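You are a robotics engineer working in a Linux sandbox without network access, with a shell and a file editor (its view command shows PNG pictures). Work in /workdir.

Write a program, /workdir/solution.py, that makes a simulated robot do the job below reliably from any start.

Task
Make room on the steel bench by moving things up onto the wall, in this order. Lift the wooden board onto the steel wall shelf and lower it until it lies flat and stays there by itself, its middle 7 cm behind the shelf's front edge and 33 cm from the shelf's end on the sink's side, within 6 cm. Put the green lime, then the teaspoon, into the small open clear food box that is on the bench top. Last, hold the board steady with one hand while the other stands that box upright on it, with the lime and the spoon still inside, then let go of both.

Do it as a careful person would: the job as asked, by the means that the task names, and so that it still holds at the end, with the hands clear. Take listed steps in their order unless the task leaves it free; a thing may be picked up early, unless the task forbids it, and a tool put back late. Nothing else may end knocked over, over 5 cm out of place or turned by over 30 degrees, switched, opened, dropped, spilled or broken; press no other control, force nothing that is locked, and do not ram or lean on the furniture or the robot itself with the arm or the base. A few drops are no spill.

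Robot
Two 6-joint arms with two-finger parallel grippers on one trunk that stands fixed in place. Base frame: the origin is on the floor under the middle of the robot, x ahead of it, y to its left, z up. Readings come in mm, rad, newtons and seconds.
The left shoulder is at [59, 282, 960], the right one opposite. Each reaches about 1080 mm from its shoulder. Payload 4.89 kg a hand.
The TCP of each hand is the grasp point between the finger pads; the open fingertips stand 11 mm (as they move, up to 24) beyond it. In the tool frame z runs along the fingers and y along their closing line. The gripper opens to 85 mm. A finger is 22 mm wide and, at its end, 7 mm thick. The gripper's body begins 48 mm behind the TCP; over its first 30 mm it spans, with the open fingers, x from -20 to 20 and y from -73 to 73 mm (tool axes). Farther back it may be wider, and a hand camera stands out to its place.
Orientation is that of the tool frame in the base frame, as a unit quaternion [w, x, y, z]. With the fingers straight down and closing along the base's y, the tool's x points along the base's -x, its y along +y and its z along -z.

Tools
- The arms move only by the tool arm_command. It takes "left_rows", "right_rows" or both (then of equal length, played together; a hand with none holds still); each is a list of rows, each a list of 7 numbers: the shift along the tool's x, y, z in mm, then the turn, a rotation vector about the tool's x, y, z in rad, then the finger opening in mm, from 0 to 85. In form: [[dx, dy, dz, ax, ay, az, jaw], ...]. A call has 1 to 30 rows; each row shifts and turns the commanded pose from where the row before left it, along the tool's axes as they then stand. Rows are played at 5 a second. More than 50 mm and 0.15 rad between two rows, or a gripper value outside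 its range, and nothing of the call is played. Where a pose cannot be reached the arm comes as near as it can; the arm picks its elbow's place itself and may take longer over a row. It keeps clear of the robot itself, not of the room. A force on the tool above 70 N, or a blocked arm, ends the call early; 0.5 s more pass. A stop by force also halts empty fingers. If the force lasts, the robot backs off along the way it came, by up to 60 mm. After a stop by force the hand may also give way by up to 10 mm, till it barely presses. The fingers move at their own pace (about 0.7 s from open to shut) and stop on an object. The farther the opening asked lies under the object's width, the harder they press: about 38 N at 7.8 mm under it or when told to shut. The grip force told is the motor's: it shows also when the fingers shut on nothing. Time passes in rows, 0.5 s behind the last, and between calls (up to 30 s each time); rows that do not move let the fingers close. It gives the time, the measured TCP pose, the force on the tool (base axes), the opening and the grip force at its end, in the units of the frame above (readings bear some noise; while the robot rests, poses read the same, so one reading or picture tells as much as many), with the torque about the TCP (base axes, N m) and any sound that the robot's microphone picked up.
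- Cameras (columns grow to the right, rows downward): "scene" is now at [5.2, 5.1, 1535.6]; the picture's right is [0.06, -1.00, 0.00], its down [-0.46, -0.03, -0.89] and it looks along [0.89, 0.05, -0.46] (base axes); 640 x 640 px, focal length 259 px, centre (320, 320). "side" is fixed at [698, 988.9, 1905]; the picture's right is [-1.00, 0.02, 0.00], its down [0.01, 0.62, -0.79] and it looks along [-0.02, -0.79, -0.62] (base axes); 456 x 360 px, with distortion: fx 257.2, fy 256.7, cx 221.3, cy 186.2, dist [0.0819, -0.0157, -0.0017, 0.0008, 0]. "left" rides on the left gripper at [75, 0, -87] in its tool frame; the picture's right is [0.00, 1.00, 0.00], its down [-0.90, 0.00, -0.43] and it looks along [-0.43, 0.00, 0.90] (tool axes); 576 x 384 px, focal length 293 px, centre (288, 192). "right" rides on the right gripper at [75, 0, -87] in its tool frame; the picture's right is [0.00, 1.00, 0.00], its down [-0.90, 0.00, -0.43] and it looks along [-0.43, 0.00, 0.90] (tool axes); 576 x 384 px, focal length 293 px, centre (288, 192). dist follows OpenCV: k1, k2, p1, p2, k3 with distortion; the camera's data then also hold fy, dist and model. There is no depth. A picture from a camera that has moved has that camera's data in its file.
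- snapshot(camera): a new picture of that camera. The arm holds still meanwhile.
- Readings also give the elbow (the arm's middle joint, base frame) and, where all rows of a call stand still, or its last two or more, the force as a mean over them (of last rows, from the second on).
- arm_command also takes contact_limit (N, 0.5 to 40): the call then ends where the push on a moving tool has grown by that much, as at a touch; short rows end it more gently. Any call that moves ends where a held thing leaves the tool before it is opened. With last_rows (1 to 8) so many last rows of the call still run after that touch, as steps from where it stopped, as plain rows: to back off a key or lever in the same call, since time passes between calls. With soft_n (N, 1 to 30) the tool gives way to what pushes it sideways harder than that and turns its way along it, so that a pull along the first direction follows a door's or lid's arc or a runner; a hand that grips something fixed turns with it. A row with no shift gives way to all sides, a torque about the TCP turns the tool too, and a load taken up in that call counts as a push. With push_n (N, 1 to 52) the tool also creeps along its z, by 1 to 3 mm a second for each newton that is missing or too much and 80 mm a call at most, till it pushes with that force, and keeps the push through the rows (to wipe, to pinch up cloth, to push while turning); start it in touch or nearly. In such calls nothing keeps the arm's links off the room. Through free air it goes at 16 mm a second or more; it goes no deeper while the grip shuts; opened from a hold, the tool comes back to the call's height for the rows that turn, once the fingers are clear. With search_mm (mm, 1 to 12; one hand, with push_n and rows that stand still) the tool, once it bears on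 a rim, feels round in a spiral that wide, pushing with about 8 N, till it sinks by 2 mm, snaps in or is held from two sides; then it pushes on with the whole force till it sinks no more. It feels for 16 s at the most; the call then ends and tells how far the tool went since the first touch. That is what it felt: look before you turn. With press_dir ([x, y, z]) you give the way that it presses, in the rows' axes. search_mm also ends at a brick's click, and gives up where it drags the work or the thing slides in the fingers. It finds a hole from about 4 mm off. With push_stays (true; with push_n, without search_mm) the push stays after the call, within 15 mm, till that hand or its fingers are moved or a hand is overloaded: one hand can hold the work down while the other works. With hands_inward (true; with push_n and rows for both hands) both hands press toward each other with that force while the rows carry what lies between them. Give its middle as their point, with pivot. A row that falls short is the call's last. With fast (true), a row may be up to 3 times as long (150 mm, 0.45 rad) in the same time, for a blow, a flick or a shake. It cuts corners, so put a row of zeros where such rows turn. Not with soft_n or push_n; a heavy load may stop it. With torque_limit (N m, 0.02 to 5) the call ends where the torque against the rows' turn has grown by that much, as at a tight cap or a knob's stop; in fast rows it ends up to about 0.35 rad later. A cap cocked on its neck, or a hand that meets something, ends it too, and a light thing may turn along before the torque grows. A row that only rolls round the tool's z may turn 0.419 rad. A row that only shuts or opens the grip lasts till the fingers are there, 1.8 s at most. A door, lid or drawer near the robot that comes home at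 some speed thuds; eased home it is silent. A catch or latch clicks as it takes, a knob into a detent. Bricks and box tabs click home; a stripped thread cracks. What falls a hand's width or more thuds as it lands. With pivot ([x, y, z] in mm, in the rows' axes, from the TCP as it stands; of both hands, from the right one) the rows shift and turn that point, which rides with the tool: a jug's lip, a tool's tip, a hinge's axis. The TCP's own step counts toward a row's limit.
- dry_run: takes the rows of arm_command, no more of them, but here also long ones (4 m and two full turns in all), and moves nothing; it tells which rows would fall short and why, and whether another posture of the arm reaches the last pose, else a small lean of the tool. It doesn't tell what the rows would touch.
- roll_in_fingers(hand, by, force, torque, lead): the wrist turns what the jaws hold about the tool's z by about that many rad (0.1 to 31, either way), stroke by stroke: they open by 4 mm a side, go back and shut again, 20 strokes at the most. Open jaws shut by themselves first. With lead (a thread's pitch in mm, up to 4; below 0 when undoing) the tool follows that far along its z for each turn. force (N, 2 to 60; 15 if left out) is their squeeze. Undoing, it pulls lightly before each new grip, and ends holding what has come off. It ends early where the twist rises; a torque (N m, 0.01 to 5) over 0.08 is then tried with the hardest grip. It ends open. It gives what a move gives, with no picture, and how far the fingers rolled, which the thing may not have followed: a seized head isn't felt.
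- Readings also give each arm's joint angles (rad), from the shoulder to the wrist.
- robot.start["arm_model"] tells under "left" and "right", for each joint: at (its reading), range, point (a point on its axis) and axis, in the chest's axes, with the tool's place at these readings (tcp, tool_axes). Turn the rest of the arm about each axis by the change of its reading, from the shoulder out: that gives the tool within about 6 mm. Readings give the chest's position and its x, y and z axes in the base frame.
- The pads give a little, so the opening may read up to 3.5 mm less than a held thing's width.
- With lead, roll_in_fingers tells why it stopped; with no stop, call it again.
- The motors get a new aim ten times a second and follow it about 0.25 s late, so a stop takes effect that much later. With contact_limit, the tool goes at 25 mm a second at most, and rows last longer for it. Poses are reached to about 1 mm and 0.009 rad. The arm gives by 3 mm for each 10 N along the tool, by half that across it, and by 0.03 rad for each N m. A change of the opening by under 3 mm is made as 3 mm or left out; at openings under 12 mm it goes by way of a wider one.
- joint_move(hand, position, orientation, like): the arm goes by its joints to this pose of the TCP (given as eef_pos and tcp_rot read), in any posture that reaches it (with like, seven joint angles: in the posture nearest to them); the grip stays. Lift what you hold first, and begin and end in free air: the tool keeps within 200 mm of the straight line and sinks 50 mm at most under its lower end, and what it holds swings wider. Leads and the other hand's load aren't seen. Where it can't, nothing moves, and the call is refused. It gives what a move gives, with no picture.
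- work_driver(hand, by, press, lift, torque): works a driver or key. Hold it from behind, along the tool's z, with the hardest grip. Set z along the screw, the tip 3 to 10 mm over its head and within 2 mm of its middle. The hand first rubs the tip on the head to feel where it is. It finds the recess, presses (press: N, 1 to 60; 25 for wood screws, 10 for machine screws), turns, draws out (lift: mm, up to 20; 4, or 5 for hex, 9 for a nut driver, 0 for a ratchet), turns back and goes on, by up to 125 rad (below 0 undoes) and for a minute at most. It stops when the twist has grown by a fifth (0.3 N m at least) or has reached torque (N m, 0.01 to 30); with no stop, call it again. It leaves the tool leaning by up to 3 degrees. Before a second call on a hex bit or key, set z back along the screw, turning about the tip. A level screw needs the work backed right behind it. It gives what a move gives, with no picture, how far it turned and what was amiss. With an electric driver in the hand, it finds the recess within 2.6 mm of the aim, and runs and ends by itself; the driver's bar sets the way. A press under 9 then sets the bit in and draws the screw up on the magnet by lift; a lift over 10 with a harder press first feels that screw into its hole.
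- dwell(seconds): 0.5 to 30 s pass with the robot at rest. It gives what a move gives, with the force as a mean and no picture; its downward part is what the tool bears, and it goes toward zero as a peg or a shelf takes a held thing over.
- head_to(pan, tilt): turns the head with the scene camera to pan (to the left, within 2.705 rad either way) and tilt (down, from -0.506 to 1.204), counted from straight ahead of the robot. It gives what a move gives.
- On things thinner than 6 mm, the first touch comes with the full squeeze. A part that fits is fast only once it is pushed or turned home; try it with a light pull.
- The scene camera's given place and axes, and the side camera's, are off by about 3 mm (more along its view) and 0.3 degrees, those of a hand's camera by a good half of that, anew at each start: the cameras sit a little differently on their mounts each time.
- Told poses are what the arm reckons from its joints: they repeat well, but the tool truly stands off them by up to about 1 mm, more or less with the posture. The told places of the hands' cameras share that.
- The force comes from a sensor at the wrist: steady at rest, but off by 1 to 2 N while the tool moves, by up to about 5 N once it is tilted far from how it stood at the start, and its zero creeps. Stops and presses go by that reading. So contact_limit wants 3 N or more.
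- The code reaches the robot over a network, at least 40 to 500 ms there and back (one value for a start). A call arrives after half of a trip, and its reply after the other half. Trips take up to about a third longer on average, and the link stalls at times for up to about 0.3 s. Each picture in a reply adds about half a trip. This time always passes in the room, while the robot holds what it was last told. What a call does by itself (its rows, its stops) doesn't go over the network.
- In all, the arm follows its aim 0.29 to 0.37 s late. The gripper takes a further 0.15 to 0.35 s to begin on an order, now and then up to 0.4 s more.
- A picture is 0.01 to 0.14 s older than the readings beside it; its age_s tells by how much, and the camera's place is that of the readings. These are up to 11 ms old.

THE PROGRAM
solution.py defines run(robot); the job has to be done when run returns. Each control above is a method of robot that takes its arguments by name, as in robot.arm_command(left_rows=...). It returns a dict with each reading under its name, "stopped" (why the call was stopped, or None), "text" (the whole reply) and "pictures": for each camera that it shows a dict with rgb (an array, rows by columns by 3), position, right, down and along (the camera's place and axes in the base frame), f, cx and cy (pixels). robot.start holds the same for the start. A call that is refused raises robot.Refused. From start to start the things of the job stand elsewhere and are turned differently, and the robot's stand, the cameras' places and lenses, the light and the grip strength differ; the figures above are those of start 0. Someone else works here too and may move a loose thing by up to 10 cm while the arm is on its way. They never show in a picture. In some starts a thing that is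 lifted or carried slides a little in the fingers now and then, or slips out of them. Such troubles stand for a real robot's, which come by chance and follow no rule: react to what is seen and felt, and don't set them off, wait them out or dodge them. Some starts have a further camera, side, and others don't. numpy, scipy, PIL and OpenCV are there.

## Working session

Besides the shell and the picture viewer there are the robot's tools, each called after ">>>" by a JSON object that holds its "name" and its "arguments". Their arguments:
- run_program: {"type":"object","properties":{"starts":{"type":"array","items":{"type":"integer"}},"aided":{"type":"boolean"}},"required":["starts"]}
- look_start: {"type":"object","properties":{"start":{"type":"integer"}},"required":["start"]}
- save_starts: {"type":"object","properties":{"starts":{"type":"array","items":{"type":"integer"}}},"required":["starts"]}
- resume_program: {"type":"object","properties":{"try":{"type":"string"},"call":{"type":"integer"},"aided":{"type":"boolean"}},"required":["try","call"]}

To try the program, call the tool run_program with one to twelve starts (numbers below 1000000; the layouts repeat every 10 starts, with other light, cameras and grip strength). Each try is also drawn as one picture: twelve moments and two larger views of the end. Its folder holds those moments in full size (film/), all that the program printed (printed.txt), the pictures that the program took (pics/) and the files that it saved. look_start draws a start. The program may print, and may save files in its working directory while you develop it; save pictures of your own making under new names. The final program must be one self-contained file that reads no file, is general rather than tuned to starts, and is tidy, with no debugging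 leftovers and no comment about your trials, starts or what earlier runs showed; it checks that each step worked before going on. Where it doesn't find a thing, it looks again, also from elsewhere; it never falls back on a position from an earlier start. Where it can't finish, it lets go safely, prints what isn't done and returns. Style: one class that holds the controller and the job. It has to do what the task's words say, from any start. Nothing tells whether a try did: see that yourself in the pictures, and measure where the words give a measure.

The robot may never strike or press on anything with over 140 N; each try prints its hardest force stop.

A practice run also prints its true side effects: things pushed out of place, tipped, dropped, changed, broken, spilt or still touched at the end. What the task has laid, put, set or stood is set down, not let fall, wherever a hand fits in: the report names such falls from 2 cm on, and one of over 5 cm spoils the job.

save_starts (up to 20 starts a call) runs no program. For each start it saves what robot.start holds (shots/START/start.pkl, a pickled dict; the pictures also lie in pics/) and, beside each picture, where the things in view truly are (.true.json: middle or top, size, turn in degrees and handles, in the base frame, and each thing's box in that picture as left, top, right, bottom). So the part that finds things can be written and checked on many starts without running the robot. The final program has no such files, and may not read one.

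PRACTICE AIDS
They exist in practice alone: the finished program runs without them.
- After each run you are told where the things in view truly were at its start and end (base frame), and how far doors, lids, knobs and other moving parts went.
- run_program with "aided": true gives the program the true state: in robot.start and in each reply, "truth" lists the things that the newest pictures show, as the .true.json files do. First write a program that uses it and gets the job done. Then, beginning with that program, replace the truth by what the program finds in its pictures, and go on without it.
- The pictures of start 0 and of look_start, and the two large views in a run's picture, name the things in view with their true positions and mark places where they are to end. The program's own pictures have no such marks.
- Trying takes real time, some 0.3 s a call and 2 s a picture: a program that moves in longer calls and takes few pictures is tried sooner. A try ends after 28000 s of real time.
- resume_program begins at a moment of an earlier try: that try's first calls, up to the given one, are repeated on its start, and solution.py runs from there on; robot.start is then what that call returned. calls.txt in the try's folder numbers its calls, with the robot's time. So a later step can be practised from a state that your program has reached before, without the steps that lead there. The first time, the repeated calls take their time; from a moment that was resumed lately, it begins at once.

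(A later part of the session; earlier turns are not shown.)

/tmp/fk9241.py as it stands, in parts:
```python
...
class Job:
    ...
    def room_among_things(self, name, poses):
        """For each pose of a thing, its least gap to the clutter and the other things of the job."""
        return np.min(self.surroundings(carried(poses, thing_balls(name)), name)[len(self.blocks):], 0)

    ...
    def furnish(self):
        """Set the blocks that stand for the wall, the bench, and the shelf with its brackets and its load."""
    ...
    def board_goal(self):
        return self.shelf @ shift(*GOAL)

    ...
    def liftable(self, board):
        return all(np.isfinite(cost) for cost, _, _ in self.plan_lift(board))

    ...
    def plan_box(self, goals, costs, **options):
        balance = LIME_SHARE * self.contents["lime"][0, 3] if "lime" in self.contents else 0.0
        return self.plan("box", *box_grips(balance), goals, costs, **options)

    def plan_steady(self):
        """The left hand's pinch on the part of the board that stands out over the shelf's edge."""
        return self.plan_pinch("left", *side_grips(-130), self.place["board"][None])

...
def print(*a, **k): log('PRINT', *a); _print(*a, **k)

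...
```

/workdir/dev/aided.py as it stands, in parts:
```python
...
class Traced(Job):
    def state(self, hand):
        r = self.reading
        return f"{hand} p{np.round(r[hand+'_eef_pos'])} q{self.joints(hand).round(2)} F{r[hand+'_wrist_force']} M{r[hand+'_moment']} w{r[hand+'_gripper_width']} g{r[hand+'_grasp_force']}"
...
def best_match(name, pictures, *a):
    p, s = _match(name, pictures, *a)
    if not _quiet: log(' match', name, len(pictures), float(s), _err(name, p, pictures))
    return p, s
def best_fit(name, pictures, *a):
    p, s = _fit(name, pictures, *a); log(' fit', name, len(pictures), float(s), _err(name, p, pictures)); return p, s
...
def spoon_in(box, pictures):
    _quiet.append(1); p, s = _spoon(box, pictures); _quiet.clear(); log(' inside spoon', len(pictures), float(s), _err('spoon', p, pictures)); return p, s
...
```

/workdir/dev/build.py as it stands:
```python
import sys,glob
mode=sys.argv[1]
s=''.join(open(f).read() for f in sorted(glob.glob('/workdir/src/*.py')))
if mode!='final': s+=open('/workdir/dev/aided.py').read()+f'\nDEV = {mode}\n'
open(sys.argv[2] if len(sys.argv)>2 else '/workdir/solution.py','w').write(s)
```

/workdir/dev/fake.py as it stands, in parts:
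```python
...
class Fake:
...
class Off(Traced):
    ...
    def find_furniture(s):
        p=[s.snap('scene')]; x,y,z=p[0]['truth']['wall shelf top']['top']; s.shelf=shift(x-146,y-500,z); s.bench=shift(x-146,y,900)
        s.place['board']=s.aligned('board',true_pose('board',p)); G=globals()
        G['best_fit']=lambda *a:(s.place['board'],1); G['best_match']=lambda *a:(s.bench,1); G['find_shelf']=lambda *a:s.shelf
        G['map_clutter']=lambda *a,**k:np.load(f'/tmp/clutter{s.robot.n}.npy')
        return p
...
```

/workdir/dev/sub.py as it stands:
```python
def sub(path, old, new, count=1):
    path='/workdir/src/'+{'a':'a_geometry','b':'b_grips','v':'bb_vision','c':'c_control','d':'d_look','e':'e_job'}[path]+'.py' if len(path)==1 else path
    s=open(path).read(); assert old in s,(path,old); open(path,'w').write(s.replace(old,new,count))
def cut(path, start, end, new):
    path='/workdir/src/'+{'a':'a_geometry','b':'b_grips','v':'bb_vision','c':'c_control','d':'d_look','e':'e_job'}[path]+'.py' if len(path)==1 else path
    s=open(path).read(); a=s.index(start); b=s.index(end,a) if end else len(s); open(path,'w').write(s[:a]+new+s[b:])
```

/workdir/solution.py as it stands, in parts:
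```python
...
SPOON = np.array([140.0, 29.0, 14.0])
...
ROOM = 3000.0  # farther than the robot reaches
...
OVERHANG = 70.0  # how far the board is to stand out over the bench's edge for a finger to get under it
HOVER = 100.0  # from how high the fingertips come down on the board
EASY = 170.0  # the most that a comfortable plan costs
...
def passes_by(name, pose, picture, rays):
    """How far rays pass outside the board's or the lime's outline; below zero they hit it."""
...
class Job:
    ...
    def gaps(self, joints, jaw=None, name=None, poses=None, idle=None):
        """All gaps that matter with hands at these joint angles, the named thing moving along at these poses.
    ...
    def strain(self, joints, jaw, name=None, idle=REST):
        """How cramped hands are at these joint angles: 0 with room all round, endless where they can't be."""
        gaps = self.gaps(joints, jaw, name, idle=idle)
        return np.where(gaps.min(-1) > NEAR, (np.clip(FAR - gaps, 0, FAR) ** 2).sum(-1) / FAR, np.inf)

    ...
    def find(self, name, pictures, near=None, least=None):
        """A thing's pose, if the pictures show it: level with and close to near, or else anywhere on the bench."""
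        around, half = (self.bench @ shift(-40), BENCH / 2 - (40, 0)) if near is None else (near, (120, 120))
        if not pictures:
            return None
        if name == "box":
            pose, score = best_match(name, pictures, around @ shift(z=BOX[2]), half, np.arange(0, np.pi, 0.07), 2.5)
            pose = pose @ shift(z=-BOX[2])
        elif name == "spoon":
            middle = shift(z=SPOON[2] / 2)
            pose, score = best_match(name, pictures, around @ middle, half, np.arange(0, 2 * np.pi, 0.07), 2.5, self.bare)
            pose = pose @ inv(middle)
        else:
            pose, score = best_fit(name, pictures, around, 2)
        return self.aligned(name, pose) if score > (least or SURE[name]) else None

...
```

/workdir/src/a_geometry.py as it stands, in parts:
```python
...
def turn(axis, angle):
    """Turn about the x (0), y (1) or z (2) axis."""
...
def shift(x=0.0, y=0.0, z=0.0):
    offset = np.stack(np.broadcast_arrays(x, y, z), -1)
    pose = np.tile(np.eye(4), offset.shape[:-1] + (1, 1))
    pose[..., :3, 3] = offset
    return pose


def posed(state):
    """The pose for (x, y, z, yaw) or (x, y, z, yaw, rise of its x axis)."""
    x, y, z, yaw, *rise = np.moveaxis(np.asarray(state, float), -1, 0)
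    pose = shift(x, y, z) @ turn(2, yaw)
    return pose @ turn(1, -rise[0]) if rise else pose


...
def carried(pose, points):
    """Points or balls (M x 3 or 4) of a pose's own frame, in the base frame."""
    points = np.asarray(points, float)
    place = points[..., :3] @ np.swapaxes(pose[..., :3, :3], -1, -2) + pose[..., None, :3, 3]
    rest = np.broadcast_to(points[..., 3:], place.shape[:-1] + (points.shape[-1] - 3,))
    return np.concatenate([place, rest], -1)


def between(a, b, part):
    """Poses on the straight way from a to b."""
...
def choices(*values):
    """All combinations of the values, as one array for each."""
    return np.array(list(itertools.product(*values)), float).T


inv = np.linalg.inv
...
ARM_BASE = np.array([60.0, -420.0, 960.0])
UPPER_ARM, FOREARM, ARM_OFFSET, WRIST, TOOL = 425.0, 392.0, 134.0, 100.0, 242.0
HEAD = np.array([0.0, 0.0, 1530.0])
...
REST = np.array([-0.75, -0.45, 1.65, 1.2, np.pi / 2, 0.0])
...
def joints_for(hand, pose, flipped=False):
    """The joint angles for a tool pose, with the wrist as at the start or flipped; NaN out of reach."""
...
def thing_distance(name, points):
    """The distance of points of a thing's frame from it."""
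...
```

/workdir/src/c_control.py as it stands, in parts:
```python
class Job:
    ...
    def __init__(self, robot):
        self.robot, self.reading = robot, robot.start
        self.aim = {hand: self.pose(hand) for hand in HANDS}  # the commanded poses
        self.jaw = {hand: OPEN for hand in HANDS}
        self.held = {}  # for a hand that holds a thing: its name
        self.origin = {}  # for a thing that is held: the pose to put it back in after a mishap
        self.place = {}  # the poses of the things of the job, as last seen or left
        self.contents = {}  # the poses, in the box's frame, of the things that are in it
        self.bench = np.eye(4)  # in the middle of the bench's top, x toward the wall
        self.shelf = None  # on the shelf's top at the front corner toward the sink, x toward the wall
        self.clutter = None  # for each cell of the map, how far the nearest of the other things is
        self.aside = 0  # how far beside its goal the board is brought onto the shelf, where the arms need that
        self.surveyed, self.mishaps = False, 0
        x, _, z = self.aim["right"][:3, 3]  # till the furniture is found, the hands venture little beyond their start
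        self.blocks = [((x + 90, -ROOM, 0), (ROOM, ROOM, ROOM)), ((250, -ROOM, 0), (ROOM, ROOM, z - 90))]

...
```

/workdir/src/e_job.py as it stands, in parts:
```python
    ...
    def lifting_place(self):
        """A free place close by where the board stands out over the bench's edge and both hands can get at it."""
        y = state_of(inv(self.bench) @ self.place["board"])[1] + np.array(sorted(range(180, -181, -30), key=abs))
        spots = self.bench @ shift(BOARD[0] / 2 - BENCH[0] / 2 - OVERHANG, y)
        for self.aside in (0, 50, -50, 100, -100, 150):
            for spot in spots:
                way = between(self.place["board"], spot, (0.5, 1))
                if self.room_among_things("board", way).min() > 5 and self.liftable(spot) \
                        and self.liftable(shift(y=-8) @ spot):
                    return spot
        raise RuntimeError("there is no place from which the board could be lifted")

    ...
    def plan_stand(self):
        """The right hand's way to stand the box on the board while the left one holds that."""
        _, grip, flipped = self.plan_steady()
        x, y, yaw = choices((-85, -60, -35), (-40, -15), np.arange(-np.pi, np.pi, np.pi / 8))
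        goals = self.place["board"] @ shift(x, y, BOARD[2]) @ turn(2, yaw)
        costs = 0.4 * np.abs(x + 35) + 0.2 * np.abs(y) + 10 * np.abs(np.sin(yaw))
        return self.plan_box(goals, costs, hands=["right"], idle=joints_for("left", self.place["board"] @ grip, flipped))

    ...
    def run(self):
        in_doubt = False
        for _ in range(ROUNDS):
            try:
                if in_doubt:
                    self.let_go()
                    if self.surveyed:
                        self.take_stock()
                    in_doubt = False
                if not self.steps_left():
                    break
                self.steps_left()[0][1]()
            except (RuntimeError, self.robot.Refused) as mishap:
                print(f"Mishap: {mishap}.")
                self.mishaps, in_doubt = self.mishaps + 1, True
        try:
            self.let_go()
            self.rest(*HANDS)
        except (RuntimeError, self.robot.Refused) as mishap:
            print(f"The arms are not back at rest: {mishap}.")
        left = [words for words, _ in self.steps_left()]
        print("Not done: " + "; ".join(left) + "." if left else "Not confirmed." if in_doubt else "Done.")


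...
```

```bash
sleep 100; tail -5 /tmp/grid.txt; for f in $(ls -t /tmp/fake/*/log.txt | head -3); do echo $f; grep -v '^   t\|^ pinch\|^view' $f | cut -c1-200 | uniq -c | tail -40; done
```

```text
22:1,850,70 Done. 1,850,70 ok clock 676.2 cpu 26.8 takes 4 mishaps 0 views 30 jumps 0 missed 0 
23:5,850,120 Done. 5,850,120 ok clock 671.2 cpu 27.0 takes 4 mishaps 0 views 30 jumps 0 missed 0 
24:0,900,20 Done. 0,900,20 ok clock 572.0 cpu 24.9 takes 3 mishaps 0 views 28 jumps 0 missed 0 
26:0,750,20 Done. 0,750,20 ok clock 556.1 cpu 29.6 takes 3 mishaps 0 views 28 jumps 0 missed 0 
27:8,700,-80 Done. 8,700,-80 ok clock 689.1 cpu 51.2 takes 4 mishaps 0 views 32 jumps 0 missed 0 
/tmp/fake/9470/log.txt
      1 touch_board [ 610. -267.  900.   -0.    0.]
      1  plan board 0.0 right False grip [ -0.    0.  142.8] z [ 0.  0. -1.] x [-1.  0. -0.] goal [ 610. -267.  900.   -0.    0.] cpu 0.15
      1 drag_board
      1 touch_board [ 610.   -290.89  900.      0.      0.  ]
      1  plan board 0.07 right False grip [ -0.   -0.  142.8] z [ 0.  0. -1.] x [-0. -1. -0.] goal [ 610.   -290.89  900.      0.      0.  ] cpu 0.12
      1 locate board
/tmp/fake/9430/log.txt
      1  plan box inf None None cpu 0.39
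      1  plan box inf None None cpu 0.52
      1  plan box inf None None cpu 0.38
      1  plan box inf None None cpu 0.43
      1  plan box inf None None cpu 0.45
      1  plan box inf None None cpu 0.41
      1  plan box inf None None cpu 0.39
      1  plan box inf None None cpu 0.4
      1  plan box inf None None cpu 0.3
      2  plan box inf None None cpu 0.34
      1 PRINT Mishap: the box can't be lifted to the board from where it stands.
      1 let_go
      1 take_stock
      1 locate board
      1 locate box
      1 stand_box
      1 ready_box
      1  plan box inf None None cpu 0.37
      1  plan box inf None None cpu 0.4
      1  plan box inf None None cpu 0.45
      1  plan box inf None None cpu 0.37
      1  plan box inf None None cpu 0.49
      1  plan box inf None None cpu 0.37
      2  plan box inf None None cpu 0.44
      1  plan box inf None None cpu 0.37
      1  plan box inf None None cpu 0.4
      1  plan box inf None None cpu 0.45
      1  plan box inf None None cpu 0.36
      1  plan box inf None None cpu 0.4
      1  plan box inf None None cpu 0.36
      1 PRINT Mishap: the box can't be lifted to the board from where it stands.
      1 let_go
      1 take_stock
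      1 locate board
      1 locate box
      1 stand_box
      1 ready_box
      1  plan box inf None None cpu 0.41
      1  plan box inf None None cpu 0.39
      1  plan box inf None None cpu 0.4
/tmp/fake/9462/log.txt
      1 release left
      1 locate box
      1 take lime
      1  plan lime 60.47 right False grip [ 0.  0. 29.] z [ 0.  0. -1.] x [-1.  0. -0.] goal [518.    20.78 911.    -2.85   0.  ] cpu 0.25
      1 close right lime
      1 carry lime [518.    20.78 972.    -2.85   0.  ]
      1 lower lime [518.    20.78 911.    -2.85   0.  ]
      1 release right
      1 locate box
      1 put_in_box spoon
      1 ready_box
      1  plan box 64.88 right False grip [ 8.4 42.  59. ] z [-0.68 -0.11 -0.72] x [-0.73  0.1   0.67] goal [ 735.   -265.   1432.      2.75    0.  ] cpu 0.64
      1  plan spoon 154.21 left False grip [ 4.51  0.   25.76] z [ 0.15  0.   -0.99] x [-0.99  0.   -0.15] goal [531.62  -2.81 945.27  -1.05  -0.7 ] cpu 0.4
      1 take spoon
      1  plan spoon 154.21 left False grip [ 4.51  0.   25.76] z [ 0.15  0.   -0.99] x [-0.99  0.   -0.15] goal [531.62  -2.81 945.27  -1.05  -0.7 ] cpu 0.4
      1 feel_bench left
      1 close left spoon
      1 carry spoon [ 531.62   -2.81 1006.27   -1.05   -0.7 ]
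      1 lower spoon [531.62  -2.81 945.27  -1.05  -0.7 ]
      1 release left
      1 locate box
      1 stand_box
      1 ready_box
      1  plan box 77.38 right False grip [ 8.4 42.  59. ] z [-0.68 -0.11 -0.72] x [-0.73  0.1   0.67] goal [ 735.   -265.   1432.      2.75    0.  ] cpu 0.61
      1  plan box 77.38 right False grip [ 8.4 42.  59. ] z [-0.68 -0.11 -0.72] x [-0.73  0.1   0.67] goal [ 735.   -265.   1432.      2.75    0.  ] cpu 0.54
      1 pinch left [-118.02  103.07   11.     -2.64    0.  ]
      1 close left board
      1 take box
      1  plan box 77.38 right False grip [ 8.4 42.  59. ] z [-0.68 -0.11 -0.72] x [-0.73  0.1   0.67] goal [ 735.   -265.   1432.      2.75    0.  ] cpu 0.56
      1 close right box
      1 carry box [ 735.   -265.   1482.      2.75    0.  ]
      1 lower box [ 735.   -265.   1432.      2.75    0.  ]
      1 release right
      1 release left
      1 take_stock
      1 locate board
      1 locate box
      1 let_go
      1 PRINT Done.
      1 PRINT 8,700,-80 ok clock 689.1 cpu 51.2 takes 4 mishaps 0 views 32 jumps 0 missed 0
```

```bash
sleep 60; tail -3 /tmp/grid.txt; grep -l "" /tmp/fake/*/log.txt | xargs ls -lt | head -6; f=$(grep -l "touch_board \[ 360. *-167" /tmp/fake/9*/log.txt); echo $f; grep -v '^   t\|^ pinch\|^view' $f | cut -c1-200 | uniq -c | head -70
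```

```text
27:8,700,-80 Done. 8,700,-80 ok clock 689.1 cpu 51.2 takes 4 mishaps 0 views 32 jumps 0 missed 0 
25:0,900,70 Mishap: the box can't be lifted to the board from where it stands. Not done: stand the box on the board. 0,900,70 ok clock 1145.9 cpu 161.9 takes 3 mishaps 11 views 66 jumps 0 missed 0 
28:0,800,-80 Mishap: there is no way to carry the board. Done. 0,800,-80 ok clock 726.7 cpu 62.5 takes 3 mishaps 1 views 34 jumps 1 missed 0 
-rw-r--r-- 1 agent agent  29983 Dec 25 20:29 /tmp/fake/9470/log.txt
-rw-r--r-- 1 agent agent  61808 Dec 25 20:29 /tmp/fake/9430/log.txt
-rw-r--r-- 1 agent agent  30248 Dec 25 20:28 /tmp/fake/9462/log.txt
-rw-r--r-- 1 agent agent  23979 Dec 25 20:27 /tmp/fake/9454/log.txt
-rw-r--r-- 1 agent agent  23408 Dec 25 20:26 /tmp/fake/9421/log.txt
-rw-r--r-- 1 agent agent  27979 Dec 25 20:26 /tmp/fake/9413/log.txt
/tmp/fake/9241/log.txt
      1 touch_board [ 360. -167.  900.   -0.    0.]
      1  plan board 0.0 right False grip [ -0.    0.  142.8] z [ 0.  0. -1.] x [-1.  0. -0.] goal [ 360. -167.  900.   -0.    0.] cpu 0.13
      1 drag_board
      1 touch_board [ 360.   -135.21  900.      0.      0.  ]
      1  plan board 0.21 left False grip [ -0.   -0.  142.8] z [ 0.  0. -1.] x [-0. -1. -0.] goal [ 360.   -135.21  900.      0.      0.  ] cpu 0.09
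      1 locate board
     25 make_room right
```

```bash
cd /workdir; cat > /tmp/standmap.py <<'E'
import sys,time
src=open('/workdir/dev/fake.py').read().split("if __name__")[0]
exec(src); SEED=0
os.makedirs('/tmp/fake/x',exist_ok=True); os.chdir('/tmp/fake/x')
globals()['log']=lambda *a:None
for sx,sy in [(850,20),(850,120),(900,20),(900,70),(900,120),(900,170),(950,20)]:
    r=Fake(0,(sx,sy)); j=Off(r); j.find_furniture(); j.furnish(); j.place['board']=j.board_goal()
    j.place['box']=posed([sx-170,0,900,-1.0]); j.contents={'lime':shift(24,0,3)}
    c,grip,fl=j.plan_steady(); idle=joints_for('left',j.place['board']@grip,fl)
    out=[]
    for xs,ys in (((-85,-60,-35),(-40,-15)),((-110,),(-40,-15)),((-85,-60,-35),(-65,)),((-110,),(-65,))):
        x,y,yaw=choices(xs,ys,np.arange(-np.pi,np.pi,np.pi/8))
        goals=j.place['board']@shift(x,y,22)@turn(2,yaw)
        out.append([round(min(999,j.plan_box(goals,0*x,hands=['right'],idle=i)[0])) for i in (idle,REST)])
    print((sx,sy),round(c),out,flush=True)
E
OMP_NUM_THREADS=1 timeout 560 python /tmp/standmap.py
```

```text
(850, 20) 1 [[59, 59], [59, 59], [58, 58], [58, 58]]
(850, 120) 1 [[82, 82], [65, 65], [82, 82], [60, 60]]
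(900, 20) 1 [[87, 87], [81, 81], [82, 82], [80, 80]]
(900, 70) 1 [[161, 161], [82, 82], [110, 110], [81, 81]]
(900, 120) 1 [[166, 166], [108, 108], [162, 162], [83, 83]]
(900, 170) 1 [[999, 999], [163, 163], [999, 999], [162, 162]]
(950, 20) 10 [[999, 999], [165, 165], [999, 999], [161, 161]]
```

```bash
cd /workdir; python - <<'E'
exec(open('dev/sub.py').read())
sub('a','''UPPER_ARM, FOREARM,''','''SHOULDER = 212.0  # how far round that the shoulder sweeps, level with the board on the bench
UPPER_ARM, FOREARM,''')
cut('e','''        for self.aside in (0, 50, -50, 100, -100, 150):''','''        raise RuntimeError("there is no place from which''','''        spots = [spot for spot in spots
                 if self.room_among_things("board", between(self.place["board"], spot, (0.5, 1))).min() > 5
                 and thing_distance("board", carried(inv(spot), [ARM_BASE]) * (1, 1, 0))[0] > SHOULDER]
        for self.aside, spot in itertools.product((0, 50, -50, 100, -100, 150), spots):
            if self.liftable(spot) and self.liftable(shift(y=-8) @ spot):
                return spot
''')
sub('e','choices((-85, -60, -35), (-40, -15),','choices((-105, -85, -60, -35), (-40, -15),')
sub('e','costs = 0.4 * np.abs(x + 35) + 0.2','costs = 0.008 * (x + 35) ** 2 + 0.2')
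sub('e','except (RuntimeError, self.robot.Refused) as mishap:','except faults as mishap:',2)
sub('e','        in_doubt = False\n        for _','        faults, in_doubt = (RuntimeError, ValueError, self.robot.Refused), False\n        for _')
E
python dev/build.py final /tmp/final.py; awk 'length>120{print FILENAME": "FNR": "length}' src/*.py; python -m pyflakes /tmp/final.py 2>&1 | head; python - <<'E'
import re
s=open('/tmp/final.py').read()
for n in set(re.findall(r'\b[A-Z][A-Z_]{2,}\b',s))|set(re.findall(r'def (\w+)',s)):
    if len(re.findall(r'\b'+n+r'\b',s))<2: print('once:',n)
E
dev/grid /tmp/grid.txt 1:2,550,-30 2:9,550,20 3:9,550,-30 0:0,900,70 0:2 1:2 4:4,900,120 5:1,550,20; cat /tmp/grid.txt
```

```text
src/bb_vision.py: 122: 123
src/d_look.py: 73: 122
src/d_look.py: 119: 122
src/d_look.py: 167: 123
src/e_job.py: 49: 124
src/e_job.py: 150: 121
src/e_job.py: 302: 122
src/e_job.py: 341: 121
python3.13: No module named pyflakes
once: TCP
once: MORPH_ELLIPSE
once: MORPH_BLACKHAT
once: CC_STAT_AREA
once: __init__
once: TM_CCORR
once: INTER_LINEAR
1:2,550,-30 Mishap: there is no place from which the board could be lifted. Not done: lay the board in its place on the shelf; put the lime into the box; put the teaspoon into the box; stand the box on the board. 2,550,-30 ok clock 558.7 cpu 44.9 takes 0 mishaps 14 views 70 jumps 0 missed 0 
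2:9,550,20 Done. 9,550,20 ok clock 690.1 cpu 74.9 takes 4 mishaps 0 views 32 jumps 0 missed 0 
0:0,900,70 Done. 0,900,70 ok clock 540.2 cpu 41.7 takes 3 mishaps 0 views 28 jumps 0 missed 0 
3:9,550,-30 Done. 9,550,-30 ok clock 735.2 cpu 90.4 takes 4 mishaps 0 views 34 jumps 0 missed 0 
0:2 Done. 2 ok clock 711.3 cpu 81.4 takes 4 mishaps 0 views 32 jumps 0 missed 0 
1:2 Done. 2 ok clock 655.0 cpu 74.7 takes 3 mishaps 0 views 32 jumps 0 missed 0 
5:1,550,20 Done. 1,550,20 ok clock 679.2 cpu 63.2 takes 4 mishaps 0 views 32 jumps 0 missed 0 
4:4,900,120   File "<string>", line 844, in by_rows   File "<string>", line 810, in lead   File "<string>", line 1511, in play KeyError: 'dev clock cap' 
```

```bash
cd /workdir; f=$(ls -t /tmp/fake/*/log.txt | xargs grep -l "touch_board \[ 710. *-67" | head -1); grep -v '^   t\|^ pinch\|^view' $f | cut -c1-170 | awk '{k=$1" "$2" "$3; if(k!=p) print; p=k}' | head -70; awk 'length>120{print FILENAME": "FNR": "$0}' src/*.py
```

```text
src/bb_vision.py: 122:         passes = np.where(rays @ (state[:3] - picture["position"]) > 0, passes_by(name, posed(state), picture, rays), ROOM)
src/d_look.py: 73:         for y, yaw in ((450, -1.0), (450, -0.5), (400, 0), (350, 0.6), (50, 0.3), (-50, -0.4), (-400, 0.3), (-500, -0.3)):
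src/d_look.py: 119:             pose, score = best_match(name, pictures, around @ middle, half, np.arange(0, 2 * np.pi, 0.07), 2.5, self.bare)
src/d_look.py: 167:                 pose, score = spoon_in(box, pictures) if name == "spoon" else best_fit(name, pictures, shift(z=4) @ box, 2)
src/e_job.py: 49:             return sum(self.strain({hand: joints_for(hand, shift(z=z) @ poses, flipped)}, jaw, skip, idle) for z in heights)
src/e_job.py: 150:         """The cost, grip and wrist posture that suit all these poses of the board, beside the partner's joint angles."""
src/e_job.py: 302:         costs = 2 * (poses[:, 2, 3] - self.place["box"][2, 3]) + 4 * np.clip(6 - gaps[:, len(self.blocks):], 0, 6).sum(-1)
src/e_job.py: 341:         return self.plan_box(goals, costs, hands=["right"], idle=joints_for("left", self.place["board"] @ grip, flipped))
```

```bash
cd /workdir; f=$(ls -t /tmp/fake/*/log.txt | head -8 | xargs grep -l "touch_board \[710\.\|touch_board \[ 710\." ); echo $f; for g in $f; do head -3 $g | cut -c1-150; grep -c Mishap $g; done; f=$(for g in $f; do grep -l Mishap $g; done); grep -v '^   t\|^ pinch\|^view' $f | cut -c1-170 | awk '{k=$1" "$2" "$3; if(k!=p) print; p=k}' | head -70
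```

```text
/tmp/fake/9702/log.txt /tmp/fake/9678/log.txt
   t3.9 n16    left p[ 357.  513. 1243.] q[-0.75 -0.45  1.65  1.2   1.57  0.  ] F[0.0, 0.0, 0.0] M[0.0, 0.0, 0.0] w85.0 g0.1
   t7.8 n16    right p[ 357. -513. 1243.] q[-0.75 -0.45  1.65  1.2   1.57  0.  ] F[0.0, 0.0, 0.0] M[0.0, 0.0, 0.0] w85.0 g0.0
touch_board [710. -67. 900.  -0.   0.]
7
   t3.9 n16    left p[ 356.  513. 1242.] q[-0.75 -0.45  1.65  1.2   1.57  0.  ] F[0.0, 0.0, 0.0] M[0.0, 0.0, 0.0] w85.0 g0.0
   t7.8 n16    right p[ 356. -513. 1242.] q[-0.75 -0.45  1.65  1.2   1.57 -0.  ] F[0.0, 0.0, 0.0] M[0.0, 0.0, 0.0] w85.0 g0.0
touch_board [ 710. -117.  900.   -0.    0.]
0
touch_board [710. -67. 900.  -0.   0.]
 plan board 0.0 right False grip [ -0.    0.  142.8] z [ 0.  0. -1.] x [-1.  0. -0.] goal [710. -67. 900.  -0.   0.] cpu 0.13
drag_board
touch_board [710.   -65.41 900.     0.     0.  ]
 plan board 0.2 right False grip [ -0.   -0.  142.8] z [ 0.  0. -1.] x [-0. -1. -0.] goal [710.   -65.41 900.     0.     0.  ] cpu 0.18
locate board
lift_board
pinch right [-155.18  -65.23   11.     -1.2     0.  ]
close right board
pinch left [  9.11 111.29  11.     0.8   -0.  ]
close left board
carry board [ 685.  -50. 1445.    0.    0.]
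release left
slide_board [ 970.  -50. 1410.    0.    0.]
release right
locate board
put_in_box lime
ready_box
 plan box 176.21 right False grip [ 18. -42.  59.] z [-0.93  0.05 -0.36] x [-0.36 -0.14  0.92] goal [ 865.    -90.   1432.     -2.36    0.  ] cpu 0.47
 plan box 177.43 right False grip [ 18. -42.  59.] z [-0.93  0.05 -0.36] x [-0.36 -0.14  0.92] goal [ 865.    -90.   1432.     -2.36    0.  ] cpu 0.48
 plan box 178.55 right False grip [ 18. -42.  59.] z [-0.93  0.05 -0.36] x [-0.36 -0.14  0.92] goal [ 865.    -90.   1432.     -2.36    0.  ] cpu 0.52
 plan box 174.89 right False grip [ 18. -42.  59.] z [-0.93  0.05 -0.36] x [-0.36 -0.14  0.92] goal [ 865.    -90.   1432.     -2.36    0.  ] cpu 0.41
 plan box inf None None cpu 0.46
 plan box 286.5 right False grip [-18.  42.  59.] z [ 0.93 -0.05 -0.36] x [0.36 0.14 0.92] goal [ 865.    -90.   1432.      0.79    0.  ] cpu 0.48
 plan box 160.86 right False grip [ 18. -42.  59.] z [-0.93  0.05 -0.36] x [-0.36 -0.14  0.92] goal [ 865.    -90.   1432.     -2.36    0.  ] cpu 0.44
 plan lime 62.77 right False grip [ 0.  0. 29.] z [-0.  0. -1.] x [ 1. -0. -0.] goal [730.    24.   911.    -0.24   0.  ] cpu 0.22
 plan spoon 117.03 left False grip [-11.49   0.    25.76] z [ 0.15  0.   -0.99] x [-0.99  0.   -0.15] goal [733.2    5.1  926.65  -1.77  -0.4 ] cpu 0.38
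take box
 plan box 16.34 left False grip [ -0. -42.  59.] z [-0.    0.15 -0.99] x [ 1. -0. -0.] goal [730.     0.   900.    -1.57   0.  ] cpu 0.4
close left box
carry box [730.     0.   950.    -1.57   0.  ]
lower box [730.     0.   900.    -1.57   0.  ]
release left
locate box
take lime
 plan lime 62.77 right False grip [ 0.  0. 29.] z [-0.  0. -1.] x [ 1. -0. -0.] goal [730.    24.   911.    -0.24   0.  ] cpu 0.19
close right lime
carry lime [730.    24.   972.    -0.24   0.  ]
lower lime [730.    24.   911.    -0.24   0.  ]
release right
locate box
put_in_box spoon
ready_box
 plan box inf None None cpu 0.4
 plan box 290.86 right False grip [-17.4  42.   59. ] z [ 0.93 -0.05 -0.36] x [0.36 0.14 0.92] goal [ 865.    -90.   1432.      0.79    0.  ] cpu 0.39
 plan spoon 183.1 left False grip [-5.2   0.   26.51] z [ 0.56  0.   -0.83] x [-0.83  0.   -0.56] goal [734.42 -41.08 945.27  -0.72  -0.7 ] cpu 0.31
take box
 plan box 66.96 left False grip [  0.6 -42.   59. ] z [ 0.43  0.13 -0.89] x [-0.9   0.07 -0.43] goal [730.   -40.   900.    -0.52   0.  ] cpu 0.44
close left box
carry box [730.   -40.   950.    -0.52   0.  ]
lower box [730.   -40.   900.    -0.52   0.  ]
release left
locate box
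take spoon
 plan spoon 183.1 left False grip [-5.2   0.   26.51] z [ 0.56  0.   -0.83] x [-0.83  0.   -0.56] goal [734.42 -41.08 945.27  -0.72  -0.7 ] cpu 0.31
feel_bench left
close left spoon
carry spoon [ 734.42  -41.08 1006.27   -0.72   -0.7 ]
lower spoon [734.42 -41.08 945.27  -0.72  -0.7 ]
release left
locate box
stand_box
ready_box
 plan box 302.69 right False grip [-17.4  42.   59. ] z [ 0.93 -0.05 -0.36] x [0.36 0.14 0.92] goal [ 865.    -90.   1432.      0.79    0.  ] cpu 0.5
pinch left [-118.02  103.07   11.     -2.64    0.  ]
close left board
take box
 plan box 302.69 right False grip [-17.4  42.   59. ] z [ 0.93 -0.05 -0.36] x [0.36 0.14 0.92] goal [ 865.    -90.   1432.      0.79    0.  ] cpu 0.51
close right box
carry box [ 865.    -90.   1482.      0.79    0.  ]
```

```bash
cd /workdir; python - <<'E'
exec(open('dev/sub.py').read())
sub('v','''        passes = np.where(rays @ (state[:3] - picture["position"]) > 0, passes_by(name, posed(state), picture, rays), ROOM)
''','''        ahead = rays @ (state[:3] - picture["position"]) > 0
        passes = np.where(ahead, passes_by(name, posed(state), picture, rays), ROOM)
''')
sub('d','''        for y, yaw in ((450, -1.0), (450, -0.5), (400, 0), (350, 0.6), (50, 0.3), (-50, -0.4), (-400, 0.3), (-500, -0.3)):
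''','''        for y, yaw in zip((450, 450, 400, 350, 50, -50, -400, -500), (-1.0, -0.5, 0, 0.6, 0.3, -0.4, 0.3, -0.3)):
''')
sub('d','''            middle = shift(z=SPOON[2] / 2)
            pose, score = best_match(name, pictures, around @ middle, half, np.arange(0, 2 * np.pi, 0.07), 2.5, self.bare)
''','''            middle, yaws = shift(z=SPOON[2] / 2), np.arange(0, 2 * np.pi, 0.07)
            pose, score = best_match(name, pictures, around @ middle, half, yaws, 2.5, self.bare)
''')
sub('d','''                pose, score = spoon_in(box, pictures) if name == "spoon" else best_fit(name, pictures, shift(z=4) @ box, 2)
''','''                floor = shift(z=4) @ box
                pose, score = spoon_in(box, pictures) if name == "spoon" else best_fit(name, pictures, floor, 2)
''')
sub('e','''            return sum(self.strain({hand: joints_for(hand, shift(z=z) @ poses, flipped)}, jaw, skip, idle) for z in heights)
''','''            return sum(self.strain({hand: joints_for(hand, shift(z=z) @ poses, flipped)}, jaw, skip, idle)
                       for z in heights)
''')
sub('e','''"""The cost, grip and wrist posture that suit all these poses of the board, beside the partner's joint angles."""''',
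'''"""The cost, grip and wrist posture that suit these poses of the board, with the other arm's joints at each."""''')
sub('e','''        costs = 2 * (poses[:, 2, 3] - self.place["box"][2, 3]) + 4 * np.clip(6 - gaps[:, len(self.blocks):], 0, 6).sum(-1)
''','''        tightness = np.clip(6 - gaps[:, len(self.blocks):], 0, 6).sum(-1)
        costs = 2 * (poses[:, 2, 3] - self.place["box"][2, 3]) + 4 * tightness
''')
sub('e','''        return self.plan_box(goals, costs, hands=["right"], idle=joints_for("left", self.place["board"] @ grip, flipped))
''','''        steadying = joints_for("left", self.place["board"] @ grip, flipped)
        return self.plan_box(goals, costs, hands=["right"], idle=steadying)
''')
sub('e','(0, 50, -50, 100, -100, 150)','ASIDE')
sub('b','HOVER = 100.0','ASIDE = (0, 50, -50, 100, -100, 150)  # how far beside its goal the board may be brought onto the shelf\nHOVER = 100.0')
sub('c','''  # how far beside its goal the board is brought onto the shelf, where the arms need that''','''  # the one of ASIDE that suits the arms''')
open('dev/aided.py','a').write('''
class Aside(Recorded):
    def survey(self):
        super().survey(); sx = self.shelf[0, 3]
        self.aside = -50 if sx < 575 else 50 if sx < 625 else 150 if sx > 780 else 100
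        globals()['ASIDE'] = (self.aside,)
''')
E
awk 'length>120{print FILENAME": "FNR": "$0}' src/*.py; python dev/build.py Aside; python -c "exec(open('solution.py').read())"
```

```text
(no output)
```

>>> {"name": "run_program", "arguments": {"starts": [190,191,192,193,196,199], "aided": true}}

```text
start 190: the program ran to its end; ended at 851 s after 262 calls; force stops 0; side effects: none; picture: runs/023_start190/film.png
truly, at the start (base frame, mm): wooden board middle [660.0, -167.0, 911.0], turned 180.0 degrees; wall shelf top top [996.0, 20.0, 1410.0], turned -90.0 degrees; lime middle [663.0, -390.0, 923.0], turned -137.0 degrees; food box middle [675.0, 69.0, 930.0], turned -30.0 degrees; teaspoon middle [651.0, 523.0, 907.0], turned -11.0 degrees; board top [660.0, -167.0, 922.0], turned 180.0 degrees; blender speed dial middle [805.0, 470.0, 985.0], turned to 0.0 degrees (shut 0.0, open 120.0); blender lid middle [898.0, 470.0, 1262.0], turned -90.0 degrees; blender jug middle [898.0, 445.0, 1153.0], turned -90.0 degrees
truly, at the end (base frame, mm): wooden board middle [898.0, -118.0, 1421.0], turned -165.0 degrees; wall shelf top top [996.0, 20.0, 1410.0], turned -90.0 degrees; lime middle [801.0, -167.0, 1459.0], turned 128.0 degrees; food box middle [822.0, -153.0, 1462.0], turned -143.0 degrees; teaspoon middle [836.0, -164.0, 1463.0], turned 49.0 degrees; board top [898.0, -118.0, 1432.0], turned -165.0 degrees
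truly, parts that move: blender speed dial turns from 0 (shut) to 120 (open) degrees: 0 at the start, 0 to 0 on the way, 0 at the end; blender drive turns from 0 (shut) to 180 (open) degrees: -0 at the start, -0 to -0 on the way, -0 at the end
Done.

start 191: the program ran to its end; ended at 1126 s after 382 calls; force stops 0; side effects: none; picture: runs/023_start191/film.png
truly, at the start (base frame, mm): wooden board middle [410.0, -117.0, 911.0], turned 180.0 degrees; wall shelf top top [746.0, 70.0, 1410.0], turned -90.0 degrees; lime middle [407.0, -376.0, 923.0], turned -113.0 degrees; food box middle [470.0, 118.0, 930.0], turned 136.0 degrees; teaspoon middle [421.0, 521.0, 907.0], turned -24.0 degrees; board top [410.0, -117.0, 922.0], turned 180.0 degrees; blender lid middle [648.0, 520.0, 1262.0], turned -90.0 degrees; blender jug middle [648.0, 495.0, 1153.0], turned -90.0 degrees; chilli jar middle [698.0, 260.0, 1460.0], turned -69.0 degrees; paprika jar middle [698.0, 330.0, 1460.0], turned -76.0 degrees; pestle middle [675.0, 174.0, 994.0], turned -94.0 degrees; oregano jar middle [698.0, 400.0, 1460.0], turned -83.0 degrees; blender drive middle [648.0, 520.0, 1046.0], turned to -0.0 degrees (shut 0.0, open 180.0); lid middle [698.0, 260.0, 1504.0], turned -69.0 degrees; lid middle [698.0, 330.0, 1504.0], turned -76.0 degrees; blender speed dial middle [555.0, 520.0, 985.0], turned to 0.0 degrees (shut 0.0, open 120.0)
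truly, at the end (base frame, mm): wooden board middle [410.0, -118.0, 911.0], turned -180.0 degrees; wall shelf top top [746.0, 70.0, 1410.0], turned -90.0 degrees; lime middle [407.0, -376.0, 923.0], turned -113.0 degrees; food box middle [470.0, 118.0, 930.0], turned 136.0 degrees; teaspoon middle [421.0, 521.0, 907.0], turned -24.0 degrees; board top [410.0, -118.0, 922.0], turned -180.0 degrees; blender lid middle [648.0, 520.0, 1262.0], turned -90.0 degrees; blender jug middle [648.0, 495.0, 1153.0], turned -90.0 degrees; blender speed dial middle [555.0, 520.0, 985.0], turned to 0.0 degrees (shut 0.0, open 120.0); blender middle [648.0, 520.0, 975.0], turned -90.0 degrees; cumin jar middle [698.0, 470.0, 1460.0], turned -90.0 degrees; oregano jar middle [698.0, 400.0, 1460.0], turned -83.0 degrees; lid middle [698.0, 470.0, 1504.0], turned -90.0 degrees; paprika jar middle [698.0, 330.0, 1460.0], turned -76.0 degrees; lid middle [698.0, 400.0, 1504.0], turned -83.0 degrees
truly, parts that move: blender drive turns from 0 (shut) to 180 (open) degrees: -0 at the start, -0 to -0 on the way, -0 at the end; blender speed dial turns from 0 (shut) to 120 (open) degrees: 0 at the start, 0 to 0 on the way, 0 at the end
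Mishap: there is no place from which the board could be lifted.
Mishap: there is no place from which the board could be lifted.
Mishap: there is no place from which the board could be lifted.
Mishap: there is no place from which the board could be lifted.
Mishap: there is no place from which the board could be lifted.
Mishap: there is no place from which the board could be lifted.
Mishap: there is no place from which the board could be lifted.
Mishap: there is no place from which the board could be lifted.
Mishap: there is no place from which the board could be lifted.
Mishap: there is no place from which the board could be lifted.
Mishap: there is no place from which the board could be lifted.
Mishap: there is no place from which the board could be lifted.
Mishap: there is no place from which the board could be lifted.
Mishap: there is no place from which the board could be lifted.
Not done: lay the board in its place on the shelf; put the lime into the box; put the teaspoon into the box; stand the box on the board.

start 192: the program ran to its end; ended at 932 s after 287 calls; force stops 0; side effects: none; picture: runs/023_start192/film.png
truly, at the start (base frame, mm): wooden board middle [360.0, -117.0, 911.0], turned 180.0 degrees; wall shelf top top [696.0, 70.0, 1410.0], turned -90.0 degrees; lime middle [547.0, -421.0, 923.0], turned -88.0 degrees; food box middle [332.0, 157.0, 930.0], turned 75.0 degrees; teaspoon middle [406.0, 460.0, 907.0], turned -75.0 degrees; board top [360.0, -117.0, 922.0], turned 180.0 degrees; blender lid middle [598.0, 520.0, 1262.0], turned -90.0 degrees; blender jug middle [598.0, 495.0, 1153.0], turned -90.0 degrees; chilli jar middle [648.0, 260.0, 1460.0], turned -69.0 degrees; paprika jar middle [648.0, 330.0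, 1460.0], turned -76.0 degrees; pestle middle [625.0, 174.0, 994.0], turned -94.0 degrees; blender speed dial middle [505.0, 520.0, 985.0], turned to 0.0 degrees (shut 0.0, open 120.0); oregano jar middle [648.0, 400.0, 1460.0], turned -83.0 degrees; lid middle [648.0, 260.0, 1504.0], turned -69.0 degrees; lid middle [648.0, 330.0, 1504.0], turned -76.0 degrees; cumin jar middle [648.0, 470.0, 1460.0], turned -90.0 degrees
truly, at the end (base frame, mm): wooden board middle [626.0, -120.0, 1421.0], turned 172.0 degrees; wall shelf top top [696.0, 70.0, 1410.0], turned -90.0 degrees; lime middle [571.0, -116.0, 1459.0], turned 46.0 degrees; food box middle [591.0, -130.0, 1462.0], turned 150.0 degrees; teaspoon middle [585.0, -148.0, 1462.0], turned -21.0 degrees; board top [626.0, -120.0, 1432.0], turned 172.0 degrees; blender lid middle [598.0, 520.0, 1262.0], turned -90.0 degrees; blender jug middle [598.0, 495.0, 1153.0], turned -90.0 degrees; blender speed dial middle [505.0, 520.0, 985.0], turned to 0.0 degrees (shut 0.0, open 120.0); blender drive middle [598.0, 520.0, 1046.0], turned to -0.0 degrees (shut 0.0, open 180.0); cumin jar middle [648.0, 470.0, 1460.0], turned -90.0 degrees; blender middle [598.0, 520.0, 975.0], turned -90.0 degrees; oregano jar middle [648.0, 400.0, 1460.0], turned -83.0 degrees; lid middle [648.0, 470.0, 1504.0], turned -90.0 degrees; paprika jar middle [648.0, 330.0, 1460.0], turned -76.0 degrees; lid middle [648.0, 400.0, 1504.0], turned -83.0 degrees
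truly, parts that move: blender speed dial turns from 0 (shut) to 120 (open) degrees: 0 at the start, 0 to 0 on the way, 0 at the end; blender drive turns from 0 (shut) to 180 (open) degrees: -0 at the start, -0 to -0 on the way, -0 at the end
Done.

start 193: the program ran to its end; ended at 1208 s after 371 calls; force stops 0; side effects: none; picture: runs/023_start193/film.png
truly, at the start (base frame, mm): wooden board middle [410.0, -67.0, 911.0], turned 180.0 degrees; wall shelf top top [746.0, 120.0, 1410.0], turned -90.0 degrees; lime middle [386.0, -347.0, 923.0], turned -73.0 degrees; food box middle [339.0, 427.0, 930.0], turned -80.0 degrees; teaspoon middle [508.0, 358.0, 907.0], turned 81.0 degrees; board top [410.0, -67.0, 922.0], turned 180.0 degrees; chilli jar middle [698.0, 310.0, 1460.0], turned -69.0 degrees; pestle middle [675.0, 224.0, 994.0], turned -94.0 degrees; paprika jar middle [698.0, 380.0, 1460.0], turned -76.0 degrees; blender lid middle [648.0, 570.0, 1262.0], turned -90.0 degrees; blender jug middle [648.0, 545.0, 1153.0], turned -90.0 degrees; lid middle [698.0, 310.0, 1504.0], turned -69.0 degrees; oregano jar middle [698.0, 450.0, 1460.0], turned -83.0 degrees; mortar middle [672.0, 190.0, 945.0], turned -120.0 degrees; lid middle [698.0, 380.0, 1504.0], turned -76.0 degrees; blender drive middle [648.0, 570.0, 1046.0], turned to -0.0 degrees (shut 0.0, open 180.0)
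truly, at the end (base frame, mm): wooden board middle [661.0, -33.0, 1421.0], turned -171.0 degrees; wall shelf top top [746.0, 120.0, 1410.0], turned -90.0 degrees; lime middle [606.0, -40.0, 1459.0], turned 43.0 degrees; food box middle [624.0, -53.0, 1462.0], turned -37.0 degrees; teaspoon middle [630.0, -58.0, 1470.0], turned -35.0 degrees; board top [661.0, -33.0, 1432.0], turned -171.0 degrees; blender lid middle [648.0, 570.0, 1262.0], turned -90.0 degrees; blender jug middle [648.0, 545.0, 1153.0], turned -90.0 degrees; blender speed dial middle [555.0, 570.0, 985.0], turned to 0.0 degrees (shut 0.0, open 120.0); blender middle [648.0, 570.0, 975.0], turned -90.0 degrees; cumin jar middle [698.0, 520.0, 1460.0], turned -90.0 degrees; oregano jar middle [698.0, 450.0, 1460.0], turned -83.0 degrees; paprika jar middle [698.0, 380.0, 1460.0], turned -76.0 degrees; lid middle [698.0, 520.0, 1504.0], turned -90.0 degrees; lid middle [698.0, 450.0, 1504.0], turned -83.0 degrees
truly, parts that move: blender drive turns from 0 (shut) to 180 (open) degrees: -0 at the start, -0 to -0 on the way, -0 at the end; blender speed dial turns from 0 (shut) to 120 (open) degrees: 0 at the start, 0 to 0 on the way, 0 at the end
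Done.

start 196: the program ran to its end; ended at 844 s after 281 calls; force stops 0; side effects: none; picture: runs/023_start196/film.png
truly, at the start (base frame, mm): wooden board middle [510.0, -117.0, 911.0], turned 180.0 degrees; wall shelf top top [846.0, 70.0, 1410.0], turned -90.0 degrees; lime middle [498.0, -439.0, 923.0], turned 140.0 degrees; food box middle [475.0, 281.0, 930.0], turned 64.0 degrees; teaspoon middle [515.0, 486.0, 907.0], turned 11.0 degrees; board top [510.0, -117.0, 922.0], turned 180.0 degrees; blender lid middle [748.0, 520.0, 1262.0], turned -90.0 degrees; blender jug middle [748.0, 495.0, 1153.0], turned -90.0 degrees; chilli jar middle [798.0, 260.0, 1460.0], turned -69.0 degrees; paprika jar middle [798.0, 330.0, 1460.0], turned -76.0 degrees; blender speed dial middle [655.0, 520.0, 985.0], turned to 0.0 degrees (shut 0.0, open 120.0); pestle middle [775.0, 174.0, 994.0], turned -94.0 degrees; oregano jar middle [798.0, 400.0, 1460.0], turned -83.0 degrees; lid middle [798.0, 260.0, 1504.0], turned -69.0 degrees; lid middle [798.0, 330.0, 1504.0], turned -76.0 degrees; cumin jar middle [798.0, 470.0, 1460.0], turned -90.0 degrees
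truly, at the end (base frame, mm): wooden board middle [760.0, -89.0, 1421.0], turned -173.0 degrees; wall shelf top top [846.0, 70.0, 1410.0], turned -90.0 degrees; lime middle [703.0, -102.0, 1459.0], turned -109.0 degrees; food box middle [724.0, -108.0, 1462.0], turned 164.0 degrees; teaspoon middle [729.0, -107.0, 1471.0], turned -15.0 degrees; board top [760.0, -89.0, 1432.0], turned -173.0 degrees; blender lid middle [748.0, 520.0, 1262.0], turned -90.0 degrees; blender speed dial middle [655.0, 520.0, 985.0], turned to 0.0 degrees (shut 0.0, open 120.0); blender jug middle [748.0, 495.0, 1153.0], turned -90.0 degrees
truly, parts that move: blender speed dial turns from 0 (shut) to 120 (open) degrees: 0 at the start, 0 to 0 on the way, 0 at the end; blender drive turns from 0 (shut) to 180 (open) degrees: -0 at the start, -0 to -0 on the way, -0 at the end
Done.

start 199: the program ran to its end; ended at 861 s after 267 calls; force stops 0; side effects: none; picture: runs/023_start199/film.png
truly, at the start (base frame, mm): wooden board middle [610.0, -217.0, 911.0], turned 180.0 degrees; wall shelf top top [946.0, -30.0, 1410.0], turned -90.0 degrees; lime middle [856.0, -431.0, 923.0], turned 59.0 degrees; food box middle [626.0, 183.0, 930.0], turned 37.0 degrees; teaspoon middle [614.0, 433.0, 907.0], turned 53.0 degrees; board top [610.0, -217.0, 922.0], turned 180.0 degrees; blender lid middle [848.0, 420.0, 1262.0], turned -90.0 degrees; blender speed dial middle [755.0, 420.0, 985.0], turned to 0.0 degrees (shut 0.0, open 120.0); blender jug middle [848.0, 395.0, 1153.0], turned -90.0 degrees; blender drive middle [848.0, 420.0, 1046.0], turned to -0.0 degrees (shut 0.0, open 180.0); blender middle [848.0, 420.0, 975.0], turned -90.0 degrees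; oregano jar middle [898.0, 300.0, 1460.0], turned -83.0 degrees; paprika jar middle [898.0, 230.0, 1460.0], turned -76.0 degrees
truly, at the end (base frame, mm): wooden board middle [854.0, -172.0, 1421.0], turned -169.0 degrees; wall shelf top top [946.0, -30.0, 1410.0], turned -90.0 degrees; lime middle [770.0, -195.0, 1459.0], turned 89.0 degrees; food box middle [792.0, -199.0, 1462.0], turned -11.0 degrees; teaspoon middle [793.0, -203.0, 1471.0], turned -9.0 degrees; board top [854.0, -172.0, 1432.0], turned -169.0 degrees
truly, parts that move: blender speed dial turns from 0 (shut) to 120 (open) degrees: 0 at the start, 0 to 0 on the way, 0 at the end; blender drive turns from 0 (shut) to 180 (open) degrees: -0 at the start, -0 to -0 on the way, -0 at the end
Done.
```

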